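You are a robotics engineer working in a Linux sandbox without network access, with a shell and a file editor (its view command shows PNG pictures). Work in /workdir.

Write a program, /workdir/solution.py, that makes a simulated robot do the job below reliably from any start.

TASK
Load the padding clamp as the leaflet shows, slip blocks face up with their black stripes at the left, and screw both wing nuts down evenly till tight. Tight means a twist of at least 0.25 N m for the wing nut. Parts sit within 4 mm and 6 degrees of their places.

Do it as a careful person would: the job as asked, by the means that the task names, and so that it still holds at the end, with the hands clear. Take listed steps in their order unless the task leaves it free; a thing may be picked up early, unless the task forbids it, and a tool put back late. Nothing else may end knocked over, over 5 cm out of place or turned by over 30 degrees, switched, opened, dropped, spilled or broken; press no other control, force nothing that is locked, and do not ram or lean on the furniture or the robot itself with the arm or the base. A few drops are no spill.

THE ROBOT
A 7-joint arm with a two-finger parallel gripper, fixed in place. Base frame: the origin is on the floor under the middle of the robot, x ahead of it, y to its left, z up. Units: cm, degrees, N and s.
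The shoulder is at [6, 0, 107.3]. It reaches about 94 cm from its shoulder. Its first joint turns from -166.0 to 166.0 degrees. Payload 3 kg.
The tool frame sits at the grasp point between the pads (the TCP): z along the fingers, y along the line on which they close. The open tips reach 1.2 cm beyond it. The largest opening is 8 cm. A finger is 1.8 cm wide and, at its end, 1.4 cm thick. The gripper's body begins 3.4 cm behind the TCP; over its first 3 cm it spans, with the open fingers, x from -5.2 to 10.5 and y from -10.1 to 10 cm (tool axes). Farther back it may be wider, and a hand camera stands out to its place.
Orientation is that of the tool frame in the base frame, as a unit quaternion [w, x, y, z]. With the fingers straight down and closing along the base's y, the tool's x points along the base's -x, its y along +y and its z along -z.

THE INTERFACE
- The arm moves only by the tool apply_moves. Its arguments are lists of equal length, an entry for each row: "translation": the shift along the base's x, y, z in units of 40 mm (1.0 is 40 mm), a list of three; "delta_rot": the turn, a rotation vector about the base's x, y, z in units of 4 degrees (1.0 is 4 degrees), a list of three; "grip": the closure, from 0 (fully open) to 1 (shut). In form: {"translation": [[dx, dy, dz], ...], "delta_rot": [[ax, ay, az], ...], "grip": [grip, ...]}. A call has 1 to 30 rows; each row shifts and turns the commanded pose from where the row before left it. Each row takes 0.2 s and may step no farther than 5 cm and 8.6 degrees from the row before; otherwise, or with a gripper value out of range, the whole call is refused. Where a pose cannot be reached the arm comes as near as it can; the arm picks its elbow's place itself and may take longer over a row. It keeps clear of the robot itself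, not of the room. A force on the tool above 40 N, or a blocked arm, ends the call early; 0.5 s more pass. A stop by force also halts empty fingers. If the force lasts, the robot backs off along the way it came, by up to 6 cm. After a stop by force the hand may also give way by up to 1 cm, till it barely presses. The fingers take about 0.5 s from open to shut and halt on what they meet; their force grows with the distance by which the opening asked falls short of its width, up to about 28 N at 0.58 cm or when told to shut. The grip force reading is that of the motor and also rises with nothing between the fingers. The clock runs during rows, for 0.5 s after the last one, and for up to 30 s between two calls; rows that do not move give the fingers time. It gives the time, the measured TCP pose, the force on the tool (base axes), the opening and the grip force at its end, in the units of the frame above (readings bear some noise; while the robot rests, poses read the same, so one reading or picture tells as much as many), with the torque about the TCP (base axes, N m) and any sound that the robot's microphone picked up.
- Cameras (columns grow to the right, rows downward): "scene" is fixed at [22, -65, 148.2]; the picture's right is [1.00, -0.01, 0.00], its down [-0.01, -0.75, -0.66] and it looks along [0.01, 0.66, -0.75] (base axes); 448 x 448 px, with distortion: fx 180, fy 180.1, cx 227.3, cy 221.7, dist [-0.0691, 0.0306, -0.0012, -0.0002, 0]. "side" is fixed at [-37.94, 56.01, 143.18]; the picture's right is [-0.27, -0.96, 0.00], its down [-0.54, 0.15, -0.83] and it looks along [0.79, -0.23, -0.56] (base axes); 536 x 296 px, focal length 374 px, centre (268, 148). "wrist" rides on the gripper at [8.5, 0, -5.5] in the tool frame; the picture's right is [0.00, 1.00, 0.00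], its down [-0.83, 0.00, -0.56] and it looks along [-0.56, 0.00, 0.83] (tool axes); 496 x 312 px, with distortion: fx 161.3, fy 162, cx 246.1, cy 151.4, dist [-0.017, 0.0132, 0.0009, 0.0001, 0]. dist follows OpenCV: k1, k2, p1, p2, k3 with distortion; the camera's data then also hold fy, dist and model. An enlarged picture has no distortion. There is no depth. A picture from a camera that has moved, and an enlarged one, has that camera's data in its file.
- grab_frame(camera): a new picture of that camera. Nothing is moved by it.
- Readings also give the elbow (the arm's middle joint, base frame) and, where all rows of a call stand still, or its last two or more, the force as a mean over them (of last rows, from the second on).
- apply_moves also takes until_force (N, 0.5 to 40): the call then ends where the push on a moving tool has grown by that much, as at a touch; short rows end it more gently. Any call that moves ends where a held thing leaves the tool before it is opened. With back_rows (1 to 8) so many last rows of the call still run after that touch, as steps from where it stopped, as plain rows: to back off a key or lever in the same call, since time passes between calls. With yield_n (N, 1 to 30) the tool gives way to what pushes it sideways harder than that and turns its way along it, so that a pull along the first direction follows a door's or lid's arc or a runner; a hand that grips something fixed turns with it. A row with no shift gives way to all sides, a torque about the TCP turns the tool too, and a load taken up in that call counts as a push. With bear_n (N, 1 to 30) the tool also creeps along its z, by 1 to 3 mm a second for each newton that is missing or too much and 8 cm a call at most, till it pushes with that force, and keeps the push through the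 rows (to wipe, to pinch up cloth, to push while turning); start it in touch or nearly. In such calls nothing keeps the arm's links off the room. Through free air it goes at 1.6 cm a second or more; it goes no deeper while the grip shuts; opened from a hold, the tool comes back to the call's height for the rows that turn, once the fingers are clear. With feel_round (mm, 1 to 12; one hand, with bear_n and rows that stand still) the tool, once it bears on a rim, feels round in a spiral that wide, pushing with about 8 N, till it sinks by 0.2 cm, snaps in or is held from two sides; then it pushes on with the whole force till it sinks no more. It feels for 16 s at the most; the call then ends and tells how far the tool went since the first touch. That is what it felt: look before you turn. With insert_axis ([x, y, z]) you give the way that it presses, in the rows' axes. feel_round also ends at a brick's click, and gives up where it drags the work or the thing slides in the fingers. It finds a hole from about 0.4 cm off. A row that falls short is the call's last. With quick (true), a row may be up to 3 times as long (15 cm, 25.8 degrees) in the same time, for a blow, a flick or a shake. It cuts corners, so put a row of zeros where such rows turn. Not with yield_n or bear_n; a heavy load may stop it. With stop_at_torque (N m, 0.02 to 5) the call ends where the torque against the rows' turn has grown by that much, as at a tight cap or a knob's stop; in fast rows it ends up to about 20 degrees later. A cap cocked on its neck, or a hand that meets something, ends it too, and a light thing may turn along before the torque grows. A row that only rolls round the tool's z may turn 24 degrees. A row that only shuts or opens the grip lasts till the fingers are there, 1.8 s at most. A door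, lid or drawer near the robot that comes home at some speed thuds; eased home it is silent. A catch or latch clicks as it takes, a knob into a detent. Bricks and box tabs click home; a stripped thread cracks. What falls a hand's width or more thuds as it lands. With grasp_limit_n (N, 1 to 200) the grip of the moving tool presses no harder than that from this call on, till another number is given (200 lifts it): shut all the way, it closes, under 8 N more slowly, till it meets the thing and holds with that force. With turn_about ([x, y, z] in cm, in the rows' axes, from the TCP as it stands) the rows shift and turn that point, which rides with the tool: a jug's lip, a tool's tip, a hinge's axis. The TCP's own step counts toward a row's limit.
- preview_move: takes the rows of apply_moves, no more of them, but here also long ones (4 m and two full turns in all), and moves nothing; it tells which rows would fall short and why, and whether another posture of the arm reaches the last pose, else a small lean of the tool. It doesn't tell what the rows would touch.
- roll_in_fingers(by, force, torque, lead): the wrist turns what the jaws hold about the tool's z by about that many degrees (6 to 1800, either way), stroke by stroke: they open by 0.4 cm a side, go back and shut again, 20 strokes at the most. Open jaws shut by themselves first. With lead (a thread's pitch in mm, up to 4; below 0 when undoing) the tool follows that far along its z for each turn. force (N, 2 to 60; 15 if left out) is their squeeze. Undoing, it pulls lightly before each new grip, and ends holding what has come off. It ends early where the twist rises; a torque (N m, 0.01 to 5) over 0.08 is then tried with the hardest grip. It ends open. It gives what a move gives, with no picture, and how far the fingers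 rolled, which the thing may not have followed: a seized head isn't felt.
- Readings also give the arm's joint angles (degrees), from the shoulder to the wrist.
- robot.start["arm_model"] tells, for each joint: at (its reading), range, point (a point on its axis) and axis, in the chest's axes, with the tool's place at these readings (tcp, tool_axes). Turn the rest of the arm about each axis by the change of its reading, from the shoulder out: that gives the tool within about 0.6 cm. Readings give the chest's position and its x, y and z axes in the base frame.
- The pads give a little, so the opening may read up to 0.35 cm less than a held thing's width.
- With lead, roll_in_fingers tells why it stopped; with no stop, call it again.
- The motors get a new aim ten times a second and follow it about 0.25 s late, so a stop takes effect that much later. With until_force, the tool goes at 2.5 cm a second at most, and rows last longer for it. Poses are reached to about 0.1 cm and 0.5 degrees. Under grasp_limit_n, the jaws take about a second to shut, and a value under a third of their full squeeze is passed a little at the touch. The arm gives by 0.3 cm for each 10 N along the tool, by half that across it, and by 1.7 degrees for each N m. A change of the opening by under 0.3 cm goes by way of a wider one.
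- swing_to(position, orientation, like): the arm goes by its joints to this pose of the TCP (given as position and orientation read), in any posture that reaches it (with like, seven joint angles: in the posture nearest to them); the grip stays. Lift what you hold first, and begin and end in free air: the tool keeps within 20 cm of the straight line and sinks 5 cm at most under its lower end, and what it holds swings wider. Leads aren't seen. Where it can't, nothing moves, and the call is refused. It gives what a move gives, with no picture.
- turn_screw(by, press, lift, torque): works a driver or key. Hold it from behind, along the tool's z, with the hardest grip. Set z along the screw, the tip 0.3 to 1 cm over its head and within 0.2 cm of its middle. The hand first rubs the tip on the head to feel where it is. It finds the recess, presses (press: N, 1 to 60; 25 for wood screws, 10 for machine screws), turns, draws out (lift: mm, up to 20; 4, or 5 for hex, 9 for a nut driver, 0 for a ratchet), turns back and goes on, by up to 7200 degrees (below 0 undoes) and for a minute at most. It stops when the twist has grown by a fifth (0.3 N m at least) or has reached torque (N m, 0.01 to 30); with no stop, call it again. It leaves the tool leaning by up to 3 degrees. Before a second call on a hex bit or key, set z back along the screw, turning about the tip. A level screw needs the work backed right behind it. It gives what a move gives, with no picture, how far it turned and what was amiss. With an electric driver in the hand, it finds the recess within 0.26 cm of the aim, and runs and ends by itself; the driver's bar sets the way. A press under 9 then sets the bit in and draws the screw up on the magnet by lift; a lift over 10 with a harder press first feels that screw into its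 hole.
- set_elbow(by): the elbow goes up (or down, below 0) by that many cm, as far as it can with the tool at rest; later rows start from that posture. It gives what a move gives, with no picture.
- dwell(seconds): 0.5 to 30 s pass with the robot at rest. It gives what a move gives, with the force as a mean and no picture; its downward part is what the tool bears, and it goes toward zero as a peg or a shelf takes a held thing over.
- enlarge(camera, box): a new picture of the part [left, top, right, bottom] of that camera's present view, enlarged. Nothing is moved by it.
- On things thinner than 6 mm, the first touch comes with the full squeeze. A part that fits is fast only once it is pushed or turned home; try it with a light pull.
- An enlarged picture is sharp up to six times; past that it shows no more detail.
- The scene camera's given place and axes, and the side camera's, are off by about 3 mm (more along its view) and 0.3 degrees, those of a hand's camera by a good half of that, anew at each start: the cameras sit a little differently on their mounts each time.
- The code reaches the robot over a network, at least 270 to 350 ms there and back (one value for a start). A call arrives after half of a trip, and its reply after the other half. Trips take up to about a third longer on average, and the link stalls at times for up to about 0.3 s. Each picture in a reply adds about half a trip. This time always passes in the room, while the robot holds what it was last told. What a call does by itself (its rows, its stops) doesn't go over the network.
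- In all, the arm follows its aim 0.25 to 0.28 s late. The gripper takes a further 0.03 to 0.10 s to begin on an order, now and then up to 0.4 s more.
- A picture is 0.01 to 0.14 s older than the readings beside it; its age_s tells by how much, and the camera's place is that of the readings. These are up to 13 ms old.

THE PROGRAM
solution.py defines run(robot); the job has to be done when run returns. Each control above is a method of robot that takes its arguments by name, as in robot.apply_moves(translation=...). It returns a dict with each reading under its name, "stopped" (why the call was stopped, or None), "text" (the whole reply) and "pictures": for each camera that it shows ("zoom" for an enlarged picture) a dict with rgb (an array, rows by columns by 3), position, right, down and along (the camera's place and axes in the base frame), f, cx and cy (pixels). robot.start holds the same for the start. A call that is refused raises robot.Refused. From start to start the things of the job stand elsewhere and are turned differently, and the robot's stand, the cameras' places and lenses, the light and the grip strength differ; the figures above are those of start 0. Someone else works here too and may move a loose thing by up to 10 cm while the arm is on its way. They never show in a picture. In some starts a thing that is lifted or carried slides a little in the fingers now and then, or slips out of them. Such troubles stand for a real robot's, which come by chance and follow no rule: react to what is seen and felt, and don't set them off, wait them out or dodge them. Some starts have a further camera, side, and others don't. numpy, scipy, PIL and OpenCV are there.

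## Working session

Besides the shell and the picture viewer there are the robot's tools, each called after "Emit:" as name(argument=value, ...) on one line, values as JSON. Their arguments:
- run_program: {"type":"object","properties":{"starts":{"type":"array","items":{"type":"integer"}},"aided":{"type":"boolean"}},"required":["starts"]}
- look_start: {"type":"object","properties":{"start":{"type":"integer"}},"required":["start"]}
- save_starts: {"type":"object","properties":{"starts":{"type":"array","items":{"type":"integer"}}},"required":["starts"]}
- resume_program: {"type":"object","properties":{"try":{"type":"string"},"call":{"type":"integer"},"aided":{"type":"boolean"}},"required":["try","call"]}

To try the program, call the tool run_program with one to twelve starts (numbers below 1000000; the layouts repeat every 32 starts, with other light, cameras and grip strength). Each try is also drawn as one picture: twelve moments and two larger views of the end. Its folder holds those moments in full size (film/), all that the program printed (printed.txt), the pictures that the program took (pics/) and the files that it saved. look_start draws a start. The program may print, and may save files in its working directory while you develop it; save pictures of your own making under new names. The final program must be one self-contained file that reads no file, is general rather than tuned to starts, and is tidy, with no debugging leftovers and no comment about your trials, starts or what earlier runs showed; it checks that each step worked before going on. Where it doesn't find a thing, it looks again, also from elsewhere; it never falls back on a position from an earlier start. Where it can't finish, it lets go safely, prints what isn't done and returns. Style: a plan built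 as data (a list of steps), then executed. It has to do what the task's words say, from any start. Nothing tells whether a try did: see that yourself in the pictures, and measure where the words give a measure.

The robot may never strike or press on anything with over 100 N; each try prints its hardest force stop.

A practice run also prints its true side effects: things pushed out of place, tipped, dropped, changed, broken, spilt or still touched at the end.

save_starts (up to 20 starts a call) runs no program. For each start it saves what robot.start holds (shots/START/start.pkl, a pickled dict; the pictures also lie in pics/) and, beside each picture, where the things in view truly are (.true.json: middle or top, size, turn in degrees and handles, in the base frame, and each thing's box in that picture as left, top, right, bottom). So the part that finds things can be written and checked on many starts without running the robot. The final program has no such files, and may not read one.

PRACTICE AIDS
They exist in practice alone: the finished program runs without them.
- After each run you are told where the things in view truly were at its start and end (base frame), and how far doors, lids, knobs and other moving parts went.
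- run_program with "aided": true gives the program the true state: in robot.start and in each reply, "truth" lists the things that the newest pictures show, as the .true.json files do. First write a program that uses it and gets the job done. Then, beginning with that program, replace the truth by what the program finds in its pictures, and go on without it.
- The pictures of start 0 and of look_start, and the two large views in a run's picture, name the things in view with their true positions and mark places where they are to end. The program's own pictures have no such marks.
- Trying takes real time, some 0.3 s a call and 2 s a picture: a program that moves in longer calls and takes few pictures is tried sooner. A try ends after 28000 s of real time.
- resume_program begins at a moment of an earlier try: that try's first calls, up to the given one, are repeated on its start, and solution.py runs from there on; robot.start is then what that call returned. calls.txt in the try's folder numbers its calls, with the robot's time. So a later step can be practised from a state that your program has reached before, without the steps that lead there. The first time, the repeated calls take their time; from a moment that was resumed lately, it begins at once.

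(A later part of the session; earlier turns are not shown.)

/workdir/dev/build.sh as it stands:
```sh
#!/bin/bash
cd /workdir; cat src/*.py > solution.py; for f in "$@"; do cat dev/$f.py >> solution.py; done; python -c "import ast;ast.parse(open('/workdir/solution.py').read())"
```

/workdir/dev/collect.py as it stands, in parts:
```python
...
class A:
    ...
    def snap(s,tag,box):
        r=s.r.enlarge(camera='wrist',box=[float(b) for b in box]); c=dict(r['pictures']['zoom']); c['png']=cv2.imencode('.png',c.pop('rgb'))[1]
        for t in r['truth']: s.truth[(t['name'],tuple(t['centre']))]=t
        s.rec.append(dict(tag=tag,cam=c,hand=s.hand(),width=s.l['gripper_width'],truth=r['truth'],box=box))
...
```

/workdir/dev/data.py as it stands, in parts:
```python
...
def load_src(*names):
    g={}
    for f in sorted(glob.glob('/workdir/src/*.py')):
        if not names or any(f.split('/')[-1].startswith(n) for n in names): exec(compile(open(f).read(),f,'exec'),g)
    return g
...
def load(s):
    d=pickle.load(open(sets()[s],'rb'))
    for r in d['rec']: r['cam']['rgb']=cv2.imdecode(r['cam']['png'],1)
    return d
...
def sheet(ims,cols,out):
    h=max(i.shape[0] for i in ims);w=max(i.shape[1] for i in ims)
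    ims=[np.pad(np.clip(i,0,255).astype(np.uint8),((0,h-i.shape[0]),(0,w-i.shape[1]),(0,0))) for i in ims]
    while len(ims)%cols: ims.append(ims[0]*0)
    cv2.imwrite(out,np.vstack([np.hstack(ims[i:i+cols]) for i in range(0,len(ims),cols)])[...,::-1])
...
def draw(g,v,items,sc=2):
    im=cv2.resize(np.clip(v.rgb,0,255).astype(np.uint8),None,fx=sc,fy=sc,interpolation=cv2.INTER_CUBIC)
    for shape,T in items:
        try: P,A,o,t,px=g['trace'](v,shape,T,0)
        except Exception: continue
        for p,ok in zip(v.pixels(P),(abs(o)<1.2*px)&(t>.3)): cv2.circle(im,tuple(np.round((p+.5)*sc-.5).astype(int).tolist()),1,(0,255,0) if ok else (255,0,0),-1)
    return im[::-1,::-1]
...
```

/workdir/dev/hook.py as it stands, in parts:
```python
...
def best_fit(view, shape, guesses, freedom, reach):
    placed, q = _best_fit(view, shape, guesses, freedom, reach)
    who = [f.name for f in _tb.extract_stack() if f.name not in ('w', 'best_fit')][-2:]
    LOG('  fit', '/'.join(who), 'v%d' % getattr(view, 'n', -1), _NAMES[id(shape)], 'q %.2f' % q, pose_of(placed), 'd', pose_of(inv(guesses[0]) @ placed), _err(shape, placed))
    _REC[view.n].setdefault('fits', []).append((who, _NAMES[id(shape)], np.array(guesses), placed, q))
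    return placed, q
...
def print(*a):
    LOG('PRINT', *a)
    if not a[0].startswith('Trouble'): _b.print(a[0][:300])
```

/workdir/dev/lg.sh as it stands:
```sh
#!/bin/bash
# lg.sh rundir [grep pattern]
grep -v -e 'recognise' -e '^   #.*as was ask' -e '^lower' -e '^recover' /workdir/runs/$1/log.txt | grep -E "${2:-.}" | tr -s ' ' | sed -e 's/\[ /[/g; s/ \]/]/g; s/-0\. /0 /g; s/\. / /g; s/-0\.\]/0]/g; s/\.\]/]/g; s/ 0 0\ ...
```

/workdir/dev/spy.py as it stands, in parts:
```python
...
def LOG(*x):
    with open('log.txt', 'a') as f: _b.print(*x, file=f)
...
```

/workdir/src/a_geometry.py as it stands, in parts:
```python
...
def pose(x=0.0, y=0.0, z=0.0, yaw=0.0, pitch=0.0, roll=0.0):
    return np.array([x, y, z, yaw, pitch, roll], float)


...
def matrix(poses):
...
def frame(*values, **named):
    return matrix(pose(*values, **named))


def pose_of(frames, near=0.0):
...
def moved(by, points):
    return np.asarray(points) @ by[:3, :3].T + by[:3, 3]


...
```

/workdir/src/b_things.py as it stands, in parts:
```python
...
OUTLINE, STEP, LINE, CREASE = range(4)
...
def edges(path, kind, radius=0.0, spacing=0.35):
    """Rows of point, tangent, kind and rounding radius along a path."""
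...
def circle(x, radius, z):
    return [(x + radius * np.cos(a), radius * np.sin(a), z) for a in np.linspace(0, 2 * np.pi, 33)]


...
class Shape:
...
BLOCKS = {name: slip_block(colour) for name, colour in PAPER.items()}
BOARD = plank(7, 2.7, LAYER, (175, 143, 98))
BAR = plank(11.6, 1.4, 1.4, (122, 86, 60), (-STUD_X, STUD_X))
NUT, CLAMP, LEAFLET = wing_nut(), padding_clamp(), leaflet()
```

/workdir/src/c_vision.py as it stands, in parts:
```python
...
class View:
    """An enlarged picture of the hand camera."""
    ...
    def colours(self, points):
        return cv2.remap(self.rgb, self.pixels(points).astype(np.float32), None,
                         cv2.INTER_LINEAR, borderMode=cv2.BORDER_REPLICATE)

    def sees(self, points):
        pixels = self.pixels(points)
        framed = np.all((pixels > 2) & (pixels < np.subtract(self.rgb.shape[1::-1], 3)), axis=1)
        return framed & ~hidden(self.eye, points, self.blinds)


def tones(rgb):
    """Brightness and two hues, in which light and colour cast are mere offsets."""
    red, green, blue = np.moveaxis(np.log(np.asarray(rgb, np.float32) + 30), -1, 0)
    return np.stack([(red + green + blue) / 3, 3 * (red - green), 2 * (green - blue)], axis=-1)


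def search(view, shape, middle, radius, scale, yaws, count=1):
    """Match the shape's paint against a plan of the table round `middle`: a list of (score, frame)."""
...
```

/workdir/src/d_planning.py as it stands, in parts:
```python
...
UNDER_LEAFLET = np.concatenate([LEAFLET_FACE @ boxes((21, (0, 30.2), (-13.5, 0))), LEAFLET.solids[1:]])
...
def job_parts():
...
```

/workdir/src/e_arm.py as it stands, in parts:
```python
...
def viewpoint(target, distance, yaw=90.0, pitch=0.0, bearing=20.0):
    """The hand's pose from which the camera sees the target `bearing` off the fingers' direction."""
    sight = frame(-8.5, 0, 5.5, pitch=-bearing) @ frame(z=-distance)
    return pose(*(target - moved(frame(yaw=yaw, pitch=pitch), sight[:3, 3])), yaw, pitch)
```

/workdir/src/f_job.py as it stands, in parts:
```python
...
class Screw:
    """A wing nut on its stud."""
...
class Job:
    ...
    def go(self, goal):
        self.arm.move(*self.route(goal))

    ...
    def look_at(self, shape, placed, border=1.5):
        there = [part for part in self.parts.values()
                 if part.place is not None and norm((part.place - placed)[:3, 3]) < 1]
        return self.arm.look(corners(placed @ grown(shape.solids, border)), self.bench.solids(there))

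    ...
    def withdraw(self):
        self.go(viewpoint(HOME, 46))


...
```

```bash
cd /workdir && f(){ tr -s ' ' | sed -e 's/\[ /[/g; s/ \]/]/g; s/-0\. /0 /g; s/\. / /g; s/ slip block//' | cut -c1-175; }; grep -v 'recognise' runs/031_start24/log.txt | head -5 | f;  grep 'wing nut' runs/031_start24/log.txt | head -6 | f; echo; echo 17; dev/lg.sh 031_start17 | grep -A8 'G left'; grep -A200 '! pick #204' runs/031_start17/log.txt | grep nut | head -8 | f; echo 25; grep -B3 -A3 'fell short' runs/031_start25/log.txt | f; echo 29;  dev/lg.sh 031_start29 | grep -B3 -A6 '! pick #141'
```

```text
 fit attempt/find_clamp v0 padding clamp q 0.80 [51.09 40.84 0 136.94 0 -0.] d [0.25 -1.45 0 1.94 0 -0.] 
 fit find_clamp/face_clamp v1 leaflet q 0.93 [-0.26 0.34 0 -2.25 0 0.] d [8.89 0.04 0 -0.11 0 0.] err [-0.6 -16.74 -0.07] -0.3 tilt 0
PRINT Trouble: the hand finds no way
recover #35 t76 [0.23 -5.17 43.69 89.86 -0.09 0.21] w 8.03 j3 -10.8 ([-0.2, -0.8, 0.9], 0.0)
PRINT Trouble: the hand finds no way
 fit recognise/confirm v11 wing nut q 0.15 [10.45 -11.74 0 36.13 0 0.] d [0.17 -0.02 0 36.13 0 0.] err [35.92 -30.28 0.02] -76.0 tilt 0
 fit recognise/confirm v12 wing nut q 0.16 [10.46 -11.74 0 36.08 0 0.] d [0.17 -0.03 0 36.08 0 0.] err [35.93 -30.28 0.02] -76.0 tilt 0
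 fit recognise/confirm v16 wing nut q 0.17 [-9.1 -11.84 0 133.15 0 -0.] d [-0.1 -0.12 0 133.15 0 -0.] err [25.54 -19.76 0.02] -43.9 tilt 0
 fit recognise/confirm v17 wing nut q 0.17 [-9.13 -11.83 0 144.16 0 -0.] d [-0.13 -0.12 0 144.16 0 -0.] err [25.52 -19.75 0.02] -32.9 tilt 0
 fit recognise/confirm v23 wing nut q 0.17 [10.52 -11.76 0 46.99 0 0.] d [0.09 -0.05 0 46.99 0 0.] err [35.99 -30.3 0.02] -65.1 tilt 0
 fit recognise/confirm v24 wing nut q 0.17 [10.52 -11.77 0 46.97 0 -0.] d [0.09 -0.05 0 46.97 0 -0.] err [35.99 -30.31 0.02] -65.1 tilt 0

17
G left wing nut [2.41 -0.35 2.6 45 5 25] w2.4 c5.6 False
pick v53 wing nut q 0.55 [-29.18 19.53 0 -74.43] d [0.13 0.11 0 -0.03] err [0 -0.05 0.02] -0.4 tilt 0
! pick #204 the fingers missed the left wing nut
PRINT Trouble: the fingers missed the left wing nut
PRINT Trouble: the hand finds no way
PRINT Trouble: the hand finds no way
PRINT Trouble: the hand finds no way
PRINT Trouble: the hand finds no way
PRINT Trouble: the hand finds no way
! pick #204 the fingers missed the left wing nut
PRINT Trouble: the fingers missed the left wing nut
 fit recognise/confirm v56 wing nut q 0.16 [-51.19 17.84 0 -5.68 0 0.] d [0.1 -0.01 0 -5.68 0 0.] err [-16.21 1.46 0.12] -56.7 tilt 90
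 fit recognise/confirm v62 wing nut q 0.22 [48.14 21.49 0 52.65 0 0.] d [0 -0.08 0 52.65 0 0.] err [38.33 21.52 -11.68] -35.3 tilt 0
 fit recognise/confirm v64 wing nut q 0.16 [-51.32 17.7 0 -6.36 0 0.] d [-0.03 -0.01 0 -6.36 0 0.] err [-16.34 1.32 0.12] -57.3 tilt 90
 fit recognise/confirm v68 wing nut q 0.15 [-51.25 17.77 0 82.57 0 0.] d [0.04 0.06 0 82.57 0 0.] err [-16.27 1.39 0.12] 31.6 tilt 90
 fit recognise/confirm v71 wing nut q 0.23 [48.13 21.69 0 68.39 0 0.] d [-0.01 0.12 0 68.39 0 0.] err [38.32 21.72 -11.68] -19.6 tilt 0
 fit recognise/confirm v73 wing nut q 0.17 [-51.21 17.79 0 -6.29 0 0.] d [0.08 -0.06 0 -6.29 0 0.] err [-16.23 1.41 0.12] -57.3 tilt 90
25
 fit attempt/find_clamp v4 padding clamp q 0.25 [37.5 -62.8 0 134.94 0 0.] d [-30.81 -2.77 0 4.94 0 0.] 
 fit attempt/find_clamp v5 padding clamp q 0.34 [-4.81 58.85 0 134.68 0 -0.] d [34.72 -0.64 0 -0.32 0 -0.] 
 #13 {'out of reach, approached as far as the arm can': 'row 14 (row 14: joint 2 at its end (1 is at the shoulder); short by 1.6 cm and 3.0 degrees)'} [-0.4, 0.6, -0.3]
PRINT Trouble: the arm fell short
recover #16 t40 [8.96 2.39 48.1 18.3 0.05 -0.34] w 7.99 j3 0.2 ([-0.3, -0.3, 0.2], 0.0)
 fit attempt/find_clamp v6 padding clamp q 0.87 [37.23 48.35 0 134.82 0 0.] d [-9.31 -6.28 0 59.82 0 0.] 
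 fit find_clamp/face_clamp v7 leaflet q 0.93 [-2.08 -0.7 0 -0.88 0 0.] d [7.04 -0.59 0 -0.92 0 0.] err [-0.28 -16.69 -0.07] -0.1 tilt 0
29
check_seat v43 pressing board q 0.96 [-0.05 0.1 8.02 -0.13 0.45 -0.02] d [-0.05 0.1 0.02 -0.13 0.45 -0.02] err [0.08 -0.01 0.02] -0.1 tilt 0
G clamp bar [10.91 0 1.62 -180 -20 0] w2.8 c2.6 False
pick v44 clamp bar q 0.94 [2.62 -10.02 0 6.89] d [0.09 -0.04 0 0.07] err [0.15 -0.02 0] -0.1 tilt 0
! pick #141 the fingers missed the clamp bar
PRINT Trouble: the fingers missed the clamp bar
check_seat v45 clamp bar q 0.11 [-0.68 -0.24 9.67 8.54 1.2 0.14] d [-0.68 -0.24 0.07 8.54 1.2 0.14] err [3.58 13.51 9.67] 2.6 tilt 0
G clamp bar [-6 0 1.38 0] w2.8 c1.0 True
pick v52 clamp bar q 0.95 [-4.24 -13.75 0 5.75] d [-0.13 0.02 0 -0.01] err [0] -0.2 tilt 0
pick #162 t324 [-10.21 -14.36 1.34 5.69 0.08 0.22] w 2.78 j3 5.3 ([-0.2, -0.5, 0.4], 27.0)
gauge v53 clamp bar q 0.91 [-0.1 -0.09 13.64 -0.11 0 -0.05] d [-0.06 -0.02 0.06 -0.09 0.04 0.06] err [-0.11 0.08 0.04] -0.1 tilt 0
```

```bash
cd /workdir && f(){ tr -s ' ' | sed -e 's/\[ /[/g; s/ \]/]/g; s/-0\. /0 /g; s/\. / /g; s/ slip block//' | cut -c1-175; };  grep -m1 -B22 'no way' runs/031_start35/log.txt | grep -v 'q 0.[89]' | f; dev/lg.sh 031_start35 | grep -A70 -B3 '^ #205' | grep -v -e check_clamp -e '^insert' -e '^check_seat' 
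```

```text
 fit find_parts/recognise v8 yellow q 0.42 [34.49 9.36 0 60.04 0 -0.] d [-0.19 0.25 0 0.04 0 -0.] err [55.47 9.9 -0.] 60.9 tilt 0
 fit find_parts/recognise v8 yellow q 0.72 [21.61 -1.97 0 178.81 0 -0.] d [-0.01 -0.23 0 -1.19 0 -0.] err [42.59 -1.43 -0.] 179.7 tilt 0
 fit find_parts/recognise v8 yellow q 0.35 [51.26 10.55 0 1.99 0 0.] d [0.06 0.35 0 1.99 0 0.] err [72.24 11.08 -0.] 2.8 tilt 0
 fit find_parts/recognise v8 yellow q 0.44 [35.71 11.46 0 -119.88 0 0.] d [0.44 -0.09 0 0.12 0 0.] err [56.69 12 -0.] -119.0 tilt 0
 fit find_parts/recognise v8 green q 0.72 [21.61 -1.97 0 178.81 0 -0.] d [-0.01 -0.23 0 -1.19 0 -0.] err [-0.05 0.22 -0.] -0.3 tilt 0
 fit recognise/confirm v11 wing nut q 0.21 [48.2 21.78 0 52.83 0 0.] d [0.05 -0.08 0 52.83 0 0.] err [73.18 6.77 0.02] -51.3 tilt 0
 fit recognise/confirm v12 wing nut q 0.22 [48.19 21.82 0 53.64 0 0.] d [0.05 -0.04 0 53.64 0 0.] err [73.17 6.81 0.02] -50.5 tilt 0
 fit recognise/confirm v16 wing nut q 0.60 [-24.99 15.13 0 104.21 0 -0.] d [0.01 -0.01 0 104.21 0 -0.] err [-0.01 0.12 0.02] 0.1 tilt 0
 fit recognise/confirm v17 wing nut q 0.67 [-30.95 13.51 0 94.72 0 -0.] d [0.05 -0.07 0 94.72 0 -0.] err [-0.03 0.21 0.02] -1.4 tilt 0
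 fit find_parts/recognise v18 green q 0.73 [21.57 -2.12 0 178.88 0 -0.] d [-0.17 -0.08 0 -1.12 0 -0.] err [-0.09 0.07 -0.] -0.3 tilt 0
PRINT Trouble: the hand finds no way
G green [-0.05 0 1.54 -180 12 0] w5.4 c0.0 True
pick v94 green q 0.89 [21.67 -2.16 0 178.92] d [-0.09 0.08 0 0.08] err [0.01 0.04 0] -0.2 tilt 0
pick #204 t417 [21.65 -2.15 1.52 -1.02 12.24 0.02] w 5.36 j3 -18.3 ([0.3, 0.5, -0.4], 20.7)
 #205  10: the held thing left the tool; the commanded pose is [0.6, 0.6, 0.0]
! insert #205  10: the held thing left the tool
PRINT Trouble:  10: the held thing left the tool
PRINT Trouble: the hand finds no way
PRINT Trouble: the hand finds no way
G green [-0.05 0 1.54 -180 12 0] w5.4 c0.0 True
pick v126 green q 0.88 [21.86 -2.37 0 178.98] d [-0.06 -0.03 0 0] err [0.05 -0.03 0] -0.2 tilt 0
pick #269 t545 [21.8 -2.39 1.65 -0.86 11.77 0.12] w 5.36 j3 -15.6 ([0.0, -0.3, -0.5], 20.6)
gauge v127 green q 0.85 [0.19 0.12 13.59 -0.23 -0.01 0.84] d [0.06 0.06 0.02 0.04 0.22 0.58] err [0.03 0.09 -0.01] -0.4 tilt 0
G pressing board [-0.05 0 1.54 -180 12 0] w5.4 c0.0 True
pick v130 pressing board q 0.80 [35.37 10.78 0 59.84] d [0.03 0.06 0 -0.07] err [0.03 0.07 0] -0.3 tilt 0
pick #287 t583 [35.37 10.69 1.59 239.96 12.13 0.19] w 5.39 j3 -1.4 ([0.2, 0.9, -0.1], 21.7)
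gauge v131 pressing board q 0.82 [0.02 0.04 12.78 0.34 0.14 -0.18] d [0.06 0 -0.6 0.13 0.33 0.01] err [0.14 0.03 0.08] 0.2 tilt 0
G clamp bar [-5.98 0 1.47 0 6 0] w2.8 c0.8 True
pick v134 clamp bar q 0.79 [-3.85 -11.46 0 9.32] d [0.01 -0.08 0 -0.02] err [-0.01 -0.08 0] 0.2 tilt 0
pick #305 t618 [-9.67 -12.48 1.45 9.22 6.13 -0.06] w 2.73 j3 3.0 ([0.3, -0.8, 0.0], 20.7)
gauge v135 clamp bar q 0.73 [-0.18 0.12 13.7 0.31 -0.78 0.08] d [-0.04 -0.07 0.15 0.17 -0.43 0.18] err [-0.06 -0.03 0.2] 0.2 tilt 0
G right wing nut [0 0.01 1.45 97 5 0] w4.1 c1.4 False
pick v138 wing nut q 0.46 [-30.9 13.33 0 -84.48] d [0.1 0.05 0 -0.26] err [0.01 0.03 0.02] -0.6 tilt 0
pick #322 t650 [-30.9 13.42 1.51 12.7 4.76 -0.07] w 4.12 j3 -1.4 ([-0.2, 0.1, 0.3], 20.8)
put_down #327 t659 [-27.8 6.97 7.49 12.7 4.76 -0.07] w 8.0 j3 -2.9 ([0.0, -0.9, -0.2], 0.1)
G right wing nut [0 0 1.38 -90] w4.1 c0.4 True
pick v139 wing nut q 0.48 [-27.91 6.99 0 94.13] d [0.02 0.09 0 178.61] err [0.02 0.05 0.02] -1.0 tilt 0
pick #334 t676 [-27.94 6.95 1.35 183.93 0.11 -0.04] w 4.17 j3 23.5 ([0.2, 0.6, -0.7], 20.6)
 #335  9: the held thing left the tool; the commanded pose is [-1.5, 1.5, 1.2]
PRINT Trouble:  9: the held thing left the tool
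G right wing nut [0 0 1.38 -15] w1.8 c0.8 True
pick v146 wing nut q 0.47 [-27.84 7 0 -86.29] d [0.1 0.03 0 0.64] err [0.02 -0.01 0.02] 0.6 tilt 0
pick #353 t716 [-27.73 7.07 1.37 258.39 -0.21 0.3] w 1.67 j3 18.6 ([0.6, 0.3, -0.1], 21.2)
start_nut v148 wing nut q 0.64 [9.55 -0.13 13.98 3.19 8.83 -5.03] d [0.03 -0.08 0.14 75.03 8.43 -5.29] err [-0.01 0.01 0.09] 66.0 tilt 1
G left wing nut [0.02 -0.31 1.95 105 -25 -5] w4.1 c3.4 False
pick v149 wing nut q 0.45 [-24.97 15 0 104.41] d [0.19 0.02 0 -179.96] err [0.01 -0.01 0.02] 0.3 tilt 0
pick #369 t752 [-25.2 14.96 1.99 29.31 -24.98 -5.12] w 4.1 j3 3.3 ([0.2, 0.2, 0.1], 21.0)
put_down #374 t762 [-28.34 6.88 7.83 59.49 -24.99 -5.2] w 7.98 j3 6.2 ([0.1, -0.3, -0.4], 0.1)
G left wing nut [0 0 1.38 90] w4.1 c0.4 True
pick v150 wing nut q 0.49 [-28.09 6.97 0 -45.11] d [-0.04 -0.09 0 0.61] err [0.05 -0.04 0.02] 0.7 tilt 0
pick #380 t775 [-27.97 7 1.33 44.92 0 0.11] w 4.16 j3 15.9 ([0.3, 0.1, 0.2], 21.3)
start_nut v152 wing nut q 0.58 [-9.45 0.23 13.94 -144.88 7.04 6.11] d [-0.1 -0.12 0.23 11.76 6.96 6.02] err [-0.09 0.19 0.15] 12.0 tilt 1
PRINT The clamp is loaded and both wing nuts are tight.
end 392 806.2 cpu 111
```

```bash
cd /workdir && cat > dev/vw.py <<'E'
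from data import *
import sys
g=load_src('a','b','c','d','e'); globals().update({k:v for k,v in g.items() if k[0]!='_'}); np.set_printoptions(precision=2,suppress=True,linewidth=200)
SH={k+' slip block':v for k,v in BLOCKS.items()}; SH.update({'pressing board':BOARD,'clamp bar':BAR,'wing nut':NUT,'padding clamp':CLAMP,'leaflet':LEAFLET})
def recs(run): return pickle.load(open(glob.glob('/workdir/runs/%s/views.pkl'%run)[0],'rb'))
def vw(r): return View(cv2.imdecode(r['png'],1).astype(np.float32),r['focal'],r['centre'],r['camera'],r['blinds'])
def pic(r,w=420,fits=True):
    v=vw(r); return draw(g,v,[(SH[f[1]],f[3]) for f in r.get('fits',[]) if f[1] in SH] if fits else [],w/max(v.rgb.shape[:2]))
if __name__=='__main__':
    ims=[]
    for a in sys.argv[3:]:
        run,ns=a.split(':'); R=recs(run)
        ims+=[pic(R[abs(int(n))],int(sys.argv[1]),n[0]!='-') for n in ns.split(',')]
    sheet(ims,int(sys.argv[2]),'/workdir/pics/v.png')
E
cd dev; grep -m6 'find_clamp' ../runs/031_start25/log.txt | tr -s ' ' | cut -c1-120; python vw.py 480 3 031_start25:0,6 031_start24:-13,-18 031_start35:8 031_start17:-55
```

```text
 fit attempt/find_clamp v0 padding clamp q 0.55 [ 36.28 47.48 -0. 127.68 0. -0. ] d [-10.4 -5.6 -0. 52.68 0. -0. ] 
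 fit attempt/find_clamp v1 padding clamp q 0.41 [ 32.91 21.15 0. 135.08 0. -0. ] d [ 3. -0.52 0. 0.08 0. -0. ] 
 fit attempt/find_clamp v2 padding clamp q 0.60 [ 35.25 46.78 -0. 134.5 -0. 0. ] d [-0.05 0.84 -0. -0.5 -0. 0. ] err [-1
 fit find_clamp/face_clamp v3 leaflet q 0.39 [-2.1 0.19 -0. 0.3 0. 0. ] d [6.7 0.34 0. 0.44 0. 0. ] err [ -0.48 -18.3 -0
 fit attempt/find_clamp v4 padding clamp q 0.25 [ 37.5 -62.8 -0. 134.94 0. 0. ] d [-30.81 -2.77 -0. 4.94 0. 0. ] 
 fit attempt/find_clamp v5 padding clamp q 0.34 [ -4.81 58.85 0. 134.68 0. -0. ] d [34.72 -0.64 0. -0.32 0. -0. ] 
```

View /workdir/pics/v.png

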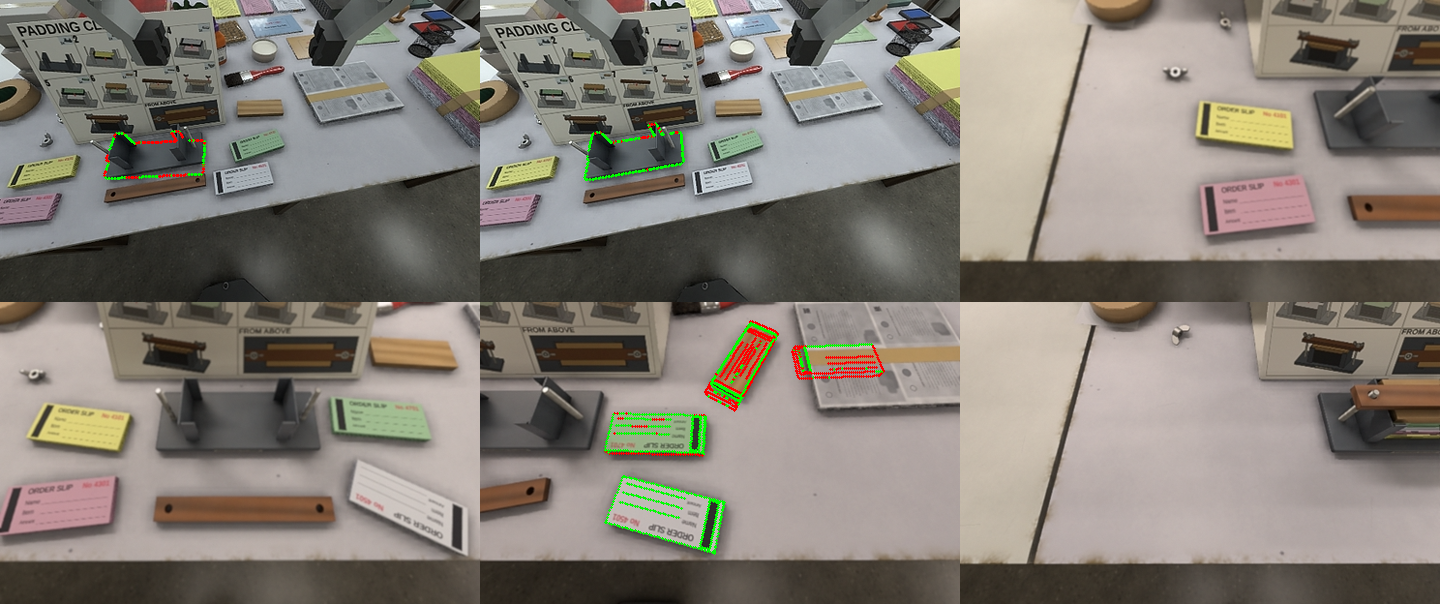

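```bash
cd /workdir && cat >> dev/hook.py <<'E'
_SNAP = {}
_attempt = attempt
def _snap(job):
    b = job.bench
    _SNAP[job.arm.robot.n] = _pickle.dumps(dict(bench={k: v for k, v in vars(b).items() if k != 'parts'}, mount=job.arm.mount, hue=job.table_hue,
        parts={n: (p.place, p.seated) for n, p in job.parts.items()}, screws={n: {k: v for k, v in vars(s).items() if k != 'nut'} for n, s in job.screws.items()}))
    _pickle.dump(_SNAP, open('snap.pkl', 'wb'))
def attempt(job, *a):
    _snap(job); return _attempt(job, *a)
def restore(robot, blob):
    d = _pickle.loads(blob); robot.start = {**robot.start, **robot.grab_frame(camera='wrist')}
    job = Job(robot); vars(job.bench).update(d['bench']); job.arm.mount = d['mount']; job.table_hue = d['hue']
    for n, (pl, s) in d['parts'].items(): job.parts[n].place, job.parts[n].seated = pl, s
    for n, s in d['screws'].items(): job.screws[n] = Screw(job.parts[n], **s)
    return job
E
cat > dev/res.py <<'E'
import sys,pickle,glob
S=pickle.load(open(glob.glob('/workdir/runs/%s/snap.pkl'%sys.argv[1])[0],'rb')); n=max(k for k in S if k<=int(sys.argv[2]))
open('/workdir/dev/state.py','w').write('_STATE = %r\n'%S[n]); print(sorted(S),n)
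E
cd dev; python - <<'E'
from vw import *
R=recs('031_start17'); r=R[55]
card=[f[3] for x in R for f in x.get('fits',[]) if f[1]=='leaflet'][0]; o1=[x['origin'] for x in R for f in x.get('fits',[]) if f[1]=='leaflet'][0]
card=inv(r['origin'])@o1@card; print(pose_of(card))
P=job_parts()
d=dict(bench=dict(origin=r['origin'],fixtures=np.concatenate([CLAMP.solids,card@UNDER_LEAFLET])),mount=inv(r['hand'])@r['camera'],hue=np.zeros(2),parts={n:(p.seat,True) if n!='left wing nut' else (None,False) for n,p in P.items()},screws={})
open('state.py','w').write('_STATE = %r\n'%pickle.dumps(d))
for t in r['truth']:
    if 'nut' in t['name']: print(t, pose_of(inv(r['origin'])@frame(*t['centre'],t['yaw'])))
print(r['call'])
E
cat > x3.py <<'E'
def _run(robot):
    job = restore(robot, _STATE); at = frame(-35, 16.4, 0)
    for sight in ((46, 90, 0, 20), (20, 120, 25, 20), (18, 180, 20, 25), (18, 60, 25, 25), (14, 120, 30, 35)):
        with suppress(Trouble):
            job.go(viewpoint(at[:3, 3], *sight)); job.look_at(NUT, at, 2)
E
cd ..; dev/build.sh spy hook state x3
```

```text
[-0.16 -0.14 -0.   -0.25  0.    0.  ]
{'name': 'wing nut', 'centre': [65.2, -1.8, 88.7], 'size': [4.2, 1.8, 2.1], 'yaw': 178.0, 'tilt': 0, 'foot_top_z': [87.6, 89.7]} [  9.82  -0.03  12.7  -92.02  -0.    -0.  ]
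{'name': 'wing nut', 'centre': [81.6, 43.0, 76.9], 'size': [4.2, 1.8, 2.1], 'yaw': -39.0, 'tilt': 90, 'foot_top_z': [75.3, 78.4]} [-34.98  16.39   0.9   50.98   0.     0.  ]
213
```

Emit:
resume_program(try="031_start17", call=207, aided=true)

```text
start 17: the program ran to its end; ended at 422 s after 1 calls; force stops 0; side effects: none; picture: runs/032_start17/film.png
truly, at the start (base frame, cm): yellow slip block middle [64.7, 29.8, 76.8], turned -76.0 degrees; pink slip block middle [55.2, 30.6, 76.8], turned -81.0 degrees; white slip block middle [55.6, -19.5, 76.8], turned 73.0 degrees; green slip block middle [65.4, -14.8, 76.8], turned -92.0 degrees; plywood pressing board middle [76.7, -28.9, 76.8], turned 11.0 degrees; brown clamp bar middle [56.3, 4.7, 76.7], turned -96.0 degrees; wing nut middle [76.4, 34.6, 77.0], turned -151.0 degrees; wing nut middle [84.8, 37.2, 77.0], turned 16.0 degrees; padding clamp middle [65.2, 8.0, 81.9], turned -90.0 degrees
truly, at the end (base frame, cm): yellow slip block middle [65.1, 8.1, 78.4], turned -90.0 degrees; pink slip block middle [65.2, 8.0, 80.0], turned -90.0 degrees; white slip block middle [65.2, 8.1, 81.6], turned -90.0 degrees; green slip block middle [65.3, 7.9, 83.2], turned -90.0 degrees; plywood pressing board middle [65.3, 7.9, 84.8], turned -90.0 degrees; brown clamp bar middle [65.2, 8.0, 86.3], turned 90.0 degrees; wing nut middle [65.2, -1.8, 88.7], turned 178.0 degrees; wing nut middle [81.6, 43.0, 76.9], turned -39.0 degrees; brown tape roll middle [91.5, 54.7, 78.1], turned 90.0 degrees; white booklet parcel middle [103.8, 40.3, 79.2], turned 88.0 degrees; square white offcut middle [90.3, 56.8, 76.0], its own corners [[96.0, 49.9, 76.0], [97.3, 62.3, 76.0], [84.6, 63.7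, 76.0], [83.3, 51.3, 76.0]], 100% lying open; white booklet parcel middle [105.8, 40.2, 85.6], turned 92.0 degrees; white booklet parcel middle [102.5, 38.8, 97.7], turned 86.0 degrees; white booklet parcel middle [107.2, 39.2, 92.0], turned 87.0 degrees; leaflet middle [82.1, 8.0, 89.3], turned -90.0 degrees; red wrapped booklet pack middle [99.8, 10.7, 84.5], turned 87.0 degrees
```

```bash
cd /workdir && cat runs/032_start17/log.txt; grep -A3 '! pick #204' runs/031_start17/log.txt | cut -c1-150; grep -B1 -A1 'no way' runs/031_start17/log.txt | grep recover | head -2 | cut -c1-120
```

```text
end 1 0 cpu 1
! pick #204 the fingers missed the left wing nut
PRINT Trouble: the fingers missed the left wing nut
recover #207 t422 [-28.79  17.1    8.59 330.33   5.02  25.07] w 7.99 j3 18.1 ([0.4, 0.4, -0.2], 0.1)
  fit recognise/confirm v56 wing nut q 0.16 [-51.19  17.84   0.    -5.68   0.     0.  ] d [ 0.1  -0.01  0.   -5.68  0.    0.  ] err [-16.21   1.46   0
recover #219 t449 [-0.13 -5.34 43.54 90.1   0.11 -0.23] w 7.99 j3 -9.8 ([0.5, -0.6, 1.0], 0.1)
recover #230 t471 [-0.1  -5.28 43.71 90.1   0.23 -0.11] w 7.99 j3 -9.4 ([0.0, 0.5, 0.1], 0.1)
```

```bash
cd /workdir && cat > dev/x3.py <<'E'
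def _run(robot):
    job = restore(robot, _STATE); at = frame(-35, 16.4, 0); job.withdraw()
    for sight in ((46, 90, -10, 20), (22, 110, -20, 0), (20, 290, 30, 25), (18, 270, 25, 25), (14, 290, 35, 35), (14, 110, -28, 35)):
        try:
            job.go(viewpoint(at[:3, 3], *sight)); job.look_at(NUT, at, 2)
        except Trouble as e: LOG(sight, e)
E
dev/build.sh spy hook state x3
```

```text
(no output)
```

Emit:
resume_program(try="031_start17", call=207, aided=true)

```text
start 17: the program ran to its end; ended at 465 s after 15 calls; force stops 0; side effects: none; picture: runs/033_start17/film.png
truly, at the start (base frame, cm): yellow slip block middle [64.7, 29.8, 76.8], turned -76.0 degrees; pink slip block middle [55.2, 30.6, 76.8], turned -81.0 degrees; white slip block middle [55.6, -19.5, 76.8], turned 73.0 degrees; green slip block middle [65.4, -14.8, 76.8], turned -92.0 degrees; plywood pressing board middle [76.7, -28.9, 76.8], turned 11.0 degrees; brown clamp bar middle [56.3, 4.7, 76.7], turned -96.0 degrees; wing nut middle [76.4, 34.6, 77.0], turned -151.0 degrees; wing nut middle [84.8, 37.2, 77.0], turned 16.0 degrees; padding clamp middle [65.2, 8.0, 81.9], turned -90.0 degrees
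truly, at the end (base frame, cm): yellow slip block middle [65.1, 8.1, 78.4], turned -90.0 degrees; pink slip block middle [65.2, 8.0, 80.0], turned -90.0 degrees; white slip block middle [65.2, 8.1, 81.6], turned -90.0 degrees; green slip block middle [65.3, 7.9, 83.2], turned -90.0 degrees; plywood pressing board middle [65.3, 7.9, 84.8], turned -90.0 degrees; brown clamp bar middle [65.2, 8.0, 86.3], turned 90.0 degrees; wing nut middle [65.2, -1.8, 88.7], turned 178.0 degrees; wing nut middle [81.6, 43.0, 76.9], turned -39.0 degrees; brown tape roll middle [91.5, 54.7, 78.1], turned 90.0 degrees; square white offcut middle [90.3, 56.8, 76.0], its own corners [[96.0, 49.9, 76.0], [97.3, 62.3, 76.0], [84.6, 63.7, 76.0], [83.3, 51.3, 76.0]], 100% lying open; white booklet parcel middle [103.8, 40.3, 79.2], turned 88.0 degrees; white booklet parcel middle [105.8, 40.2, 85.6], turned 92.0 degrees; black plastic knob middle [91.5, 66.7, 76.7], turned 90.0 degrees; white booklet parcel middle [102.5, 38.8, 97.7], turned 86.0 degrees; white booklet parcel middle [107.2, 39.2, 92.0], turned 87.0 degrees; long white offcut middle [107.8, 57.4, 76.0], its own corners [[117.6, 52.1, 76.0], [118.8, 59.5, 76.0], [98.0, 62.7, 76.0], [96.8, 55.3, 76.0]], 100% lying open
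```

```bash
cd /workdir/dev && cat ../runs/033*/log.txt; python - <<'E'
from vw import *
sheet([pic(r,330) for r in recs('033*')],3,'/workdir/pics/v.png')
E
```

```text
(22, 110, -20, 0) the hand finds no way
end 15 464.7 cpu 1
```

View /workdir/pics/v.png

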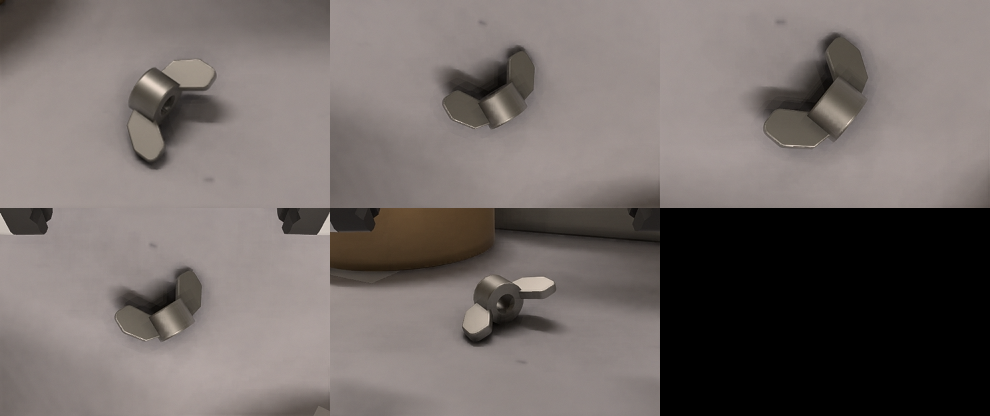

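```bash
cd /workdir/dev && cat > t13.py <<'E'
from vw import *
R=recs('033*')
def fallen(side,prof):
    lay=frame(z=0.9,pitch=20*side)@frame(y=-1.03,roll=-90)   # nut z -> +y, nut y -> -z
    wings=[edges(moved(lay,[(s*x,-0.2,z) for x,z in prof]),CREASE,spacing=.12) for s in(-1,1)]
    rims=[edges(moved(frame(z=.9,y=-1.03,roll=-90),circle(0,.88,z)[19:30]),CREASE) for z in(0,1.1)]
    return Shape(lay@NUT.solids,np.concatenate(wings+rims)),lay
prof=[(0.85, 1.3), (1.4, 2.05), (1.85, 2.05), (2.07, 1.8), (2.07, 1.35), (1.6, 0.7),(.95,.35)]
ims=[];ims2=[]
for r in R:
    v=vw(r); res=[]
    for side in(-1,1):
        S,lay=fallen(side,prof); p,q=best_fit(v,S,frame(-35,16.4)@matrix([pose(yaw=y) for y in range(0,360,15)]),pose(2,2,0,15),.3); res.append((q,side,p,S,lay))
    q,side,p,S,lay=max(res,key=lambda x:x[0]); up=best_fit(v,NUT,frame(-35,16.4)@matrix(NUT.twins),pose(2,2,0,15),.3)[1]
    print([round(x[0],2) for x in res],side,pose_of(p),'upright %.2f'%up)
    ims.append(draw(g,v,[(S,p)],1.0)[:, 100:400][:300])
    X,Z=np.meshgrid(np.arange(-3,3,.02),np.arange(3,-1,-.02)); im=v.colours(moved(p@lay,np.stack([X,0*X-.2,Z],-1))).copy()
    im[::25]*=.8; im[:,::25]*=.8; ims2.append(im*1.3)
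sheet(ims+ims2,5,'/workdir/pics/v.png')
E
python t13.py
```

```text
[np.float64(0.35), np.float64(0.64)] 1 [ -34.99   16.28   -0.   -129.03   -0.     -0.  ] upright 0.22
[np.float64(0.58), np.float64(0.57)] -1 [ -35.06   16.24    0.   -128.08   -0.      0.  ] upright 0.19
[np.float64(0.45), np.float64(0.57)] 1 [ -34.99   16.34    0.   -128.82   -0.      0.  ] upright 0.18
[np.float64(0.53), np.float64(0.59)] 1 [ -35.     16.3     0.   -128.84    0.      0.  ] upright 0.17
[np.float64(0.42), np.float64(0.74)] 1 [ -34.82   16.14   -0.   -131.59   -0.     -0.  ] upright 0.24
```

View /workdir/pics/v.png

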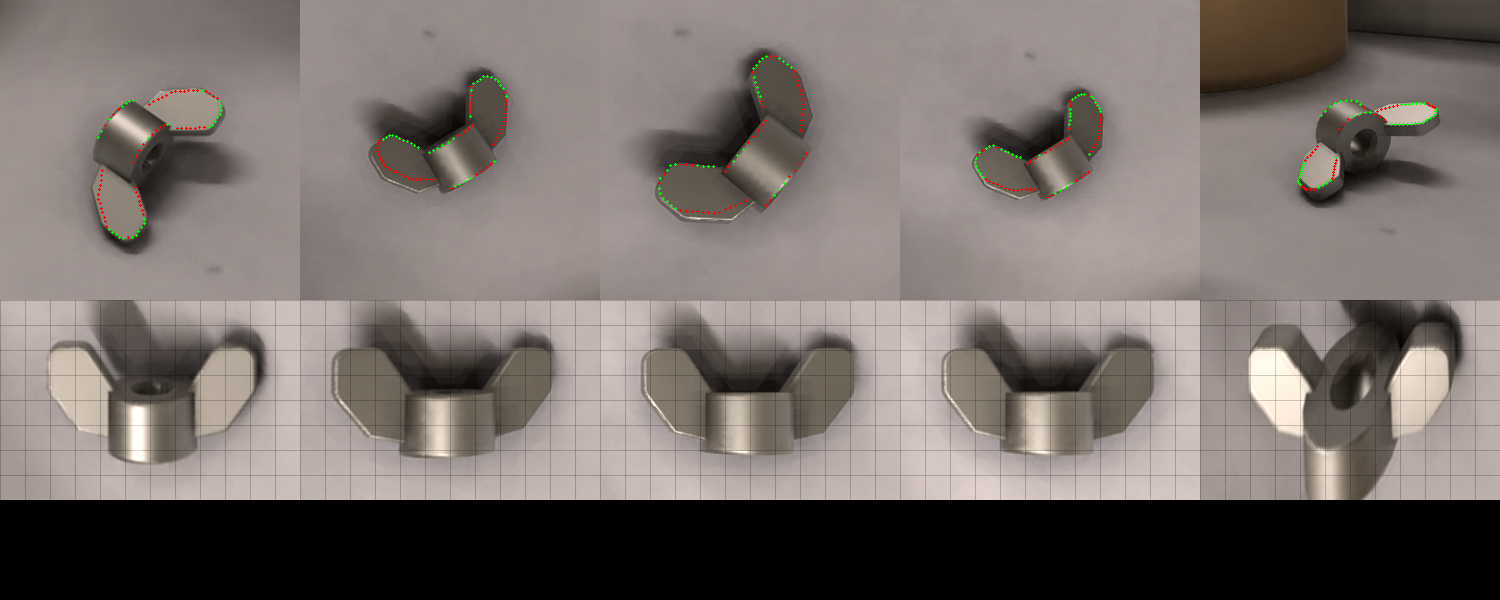

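```bash
cd /workdir/dev && cat > t14.py <<'E'
from vw import *
import time
def specks(view, middle, radius, count, scale=5):
    ticks = np.arange(-radius, radius, 1 / scale)
    grid = np.stack([*np.meshgrid(ticks, ticks), np.full((len(ticks),) * 2, 1.0)], axis=-1) + middle
    seen = np.float32(view.sees(grid.reshape(-1, 3)).reshape(grid.shape[:2]))
    grey = cv2.GaussianBlur(tones(view.colours(grid))[...,0],(0,0),0.2*scale)
    gy,gx=np.gradient(grey*scale)
    xx,xy,yy=(cv2.GaussianBlur(a*seen,(0,0),0.9*scale) for a in(gx*gx,gx*gy,gy*gy))
    busy=np.sqrt(np.maximum((xx+yy)/2-np.hypot((xx-yy)/2,xy),0))
    k=np.float32(abs(np.hypot(*np.mgrid[-22:23,-22:23])/scale-3.8)<.5)
    ring=cv2.filter2D(busy,-1,k/k.sum())
    scores=(busy-W*ring)*seen
    found=[]
    for _ in range(count):
        r,c=np.unravel_index(scores.argmax(),scores.shape); found.append((scores[r,c],frame(*grid[r,c,:2])))
        scores[norm(grid-grid[r,c],axis=-1)<3]=0
    return found
V=[]
for d in sorted(glob.glob('/workdir/runs/031*'))+sorted(glob.glob('/workdir/runs/029*')):
    seen=set()
    for i,r in enumerate(recs(d.split('/')[-1])):
        h=pose_of(r['hand'])
        if i>7 and h[2]>40 and r['focal']<500 and abs(h[3]-90)<2:
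            st=np.array([h[0],h[1]+7.2,0]).round(); N=[moved(inv(r['origin']),t['centre']) for t in r['truth'] if t['name']=='wing nut']
            N=[n for n in N if n[2]<2 and abs(n-st).max()<24 and vw(r).sees(n[None])[0]]
            key=(tuple(st),tuple(np.round(N).ravel()))
            if N and key not in seen: seen.add(key); V.append((d[-7:],i,r,st,N))
for W in(1,2,3):
  out=[]
  for d,i,r,st,N in V:
    v=vw(r); F=specks(v,st,26,10)
    for n in N:
        k=[j for j,(s,f) in enumerate(F) if norm(f[:2,3]-n[:2])<1.5]
        out.append((k[0],F[k[0]][0],norm(F[k[0]][1][:2,3]-n[:2])) if k else (99,0,0))
        if W==2 and out[-1][0]>2: print(d,i,st,n,out[-1])
  o=np.array(out); print(W,len(o),np.bincount(np.minimum(o[:,0],10).astype(int)),np.percentile(o[:,1],[0,5,50]),np.percentile(o[:,2],[50,90,100]))
out=[]
for d,i,r,st,N in V:
    F=search(vw(r),NUT,st,26,7,[0],10)
    for n in N:
        k=[j for j,(s,f) in enumerate(F) if norm(f[:2,3]-n[:2])<1.5]; out.append((k[0],F[k[0]][0]) if k else (99,0))
o=np.array(out); print(np.bincount(np.minimum(o[:,0],10).astype(int)),np.percentile(o[:,1],[0,5,50]))
E
python t14.py
```

```text
Traceback (most recent call last):
  File "/workdir/dev/t14.py", line 37, in <module>
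    o=np.array(out); print(W,len(o),np.bincount(np.minimum(o[:,0],10).astype(int)),np.percentile(o[:,1],[0,5,50]),np.percentile(o[:,2],[50,90,100]))
                                                           ~^^^^^
IndexError: too many indices for array: array is 1-dimensional, but 2 were indexed
```

```bash
cd /workdir/dev && python - <<'E'
from vw import *
for i,r in list(enumerate(recs('031_start24')))[7:19]: print(i,pose_of(r['hand']),round(r['focal']),vw(r).rgb.shape,[t['centre'] for t in r['truth'] if t['name']=='wing nut'])
E
```

```text
7 [  -1.86   -4.97   19.98 -109.76   10.13   -0.1 ] 306 (312, 496, 3) [[46.2, 72.3, 77.0], [32.2, 71.3, 77.0]]
8 [31.11 -5.13 37.69 89.86 -0.09  0.21] 290 (312, 496, 3) [[46.2, 72.3, 77.0], [32.2, 71.3, 77.0]]
9 [31.11 -5.13 37.69 89.86 -0.09  0.21] 616 (312, 496, 3) [[46.2, 72.3, 77.0], [32.2, 71.3, 77.0]]
10 [31.11 -5.13 37.69 89.86 -0.09  0.21] 1325 (312, 496, 3) [[46.2, 72.3, 77.0], [32.2, 71.3, 77.0]]
11 [31.11 -5.13 37.69 89.86 -0.09  0.21] 1685 (312, 496, 3) [[46.2, 72.3, 77.0], [32.2, 71.3, 77.0]]
12 [31.11 -5.13 37.69 89.86 -0.09  0.21] 1685 (312, 496, 3) [[46.2, 72.3, 77.0], [32.2, 71.3, 77.0]]
13 [-31.39  -5.49  37.7   89.86  -0.09   0.21] 289 (312, 496, 3) [[46.2, 72.3, 77.0], [32.2, 71.3, 77.0]]
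14 [-31.39  -5.49  37.7   89.86  -0.09   0.21] 1103 (312, 496, 3) [[46.2, 72.3, 77.0], [32.2, 71.3, 77.0]]
15 [-31.39  -5.49  37.7   89.86  -0.09   0.21] 917 (312, 496, 3) [[46.2, 72.3, 77.0], [32.2, 71.3, 77.0]]
16 [-31.39  -5.49  37.7   89.86  -0.09   0.21] 1642 (312, 496, 3) [[46.2, 72.3, 77.0], [32.2, 71.3, 77.0]]
17 [-31.39  -5.49  37.7   89.86  -0.09   0.21] 1642 (312, 496, 3) [[46.2, 72.3, 77.0], [32.2, 71.3, 77.0]]
18 [ 0.   -5.69 37.8  89.86 -0.09  0.21] 289 (312, 496, 3) [[46.2, 72.3, 77.0], [32.2, 71.3, 77.0]]
```

```bash
cd /workdir/dev && sed -i 's/h\[2\]>40/h[2]>35/' t14.py && python t14.py
```

```text
1 33 [9 8 4 3 6 0 0 3] [0.22 0.26 0.42] [0.15 0.29 0.34]
start18 15 [-31.   2.   0.] [-26.92  12.67   1.  ] (3, np.float32(0.35649055), np.float64(0.10608817867563124))
start22 14 [-31.   2.   0.] [-34.94  20.92   1.  ] (6, np.float32(0.21327384), np.float64(0.2754011193767469))
start24 13 [-31.   2.   0.] [-25.47  18.54   1.  ] (7, np.float32(0.16583756), np.float64(0.33662887975611583))
start27 14 [-31.   2.   0.] [-25.6   16.12   1.  ] (3, np.float32(0.35741055), np.float64(0.23881037584900164))
start28 14 [-31.   2.   0.] [-26.79  18.47   1.  ] (3, np.float32(0.40558082), np.float64(0.13226121933225884))
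start29 14 [-31.   2.   0.] [-30.38  21.06   1.  ] (3, np.float32(0.3454113), np.float64(0.34457977860492395))
start35 13 [-31.   2.   0.] [-24.98  15.01   1.  ] (7, np.float32(0.19614553), np.float64(0.19193323225864445))
_start7 14 [-31.   2.   0.] [-27.51  16.55   1.  ] (3, np.float32(0.27627355), np.float64(0.17342827052356524))
_start6 17 [-31.   2.   0.] [-29.87  18.03   1.  ] (3, np.float32(0.31824934), np.float64(0.21727115488192536))
2 33 [ 9 10  5  6  0  0  1  2] [0.17 0.21 0.36] [0.17 0.27 0.46]
3 33 [ 8 13  4  5  0  0  1  1  1] [0.12 0.16 0.31] [0.19 0.27 0.53]
[14 11  7  0  0  1] [0.38 0.56 0.75]
```

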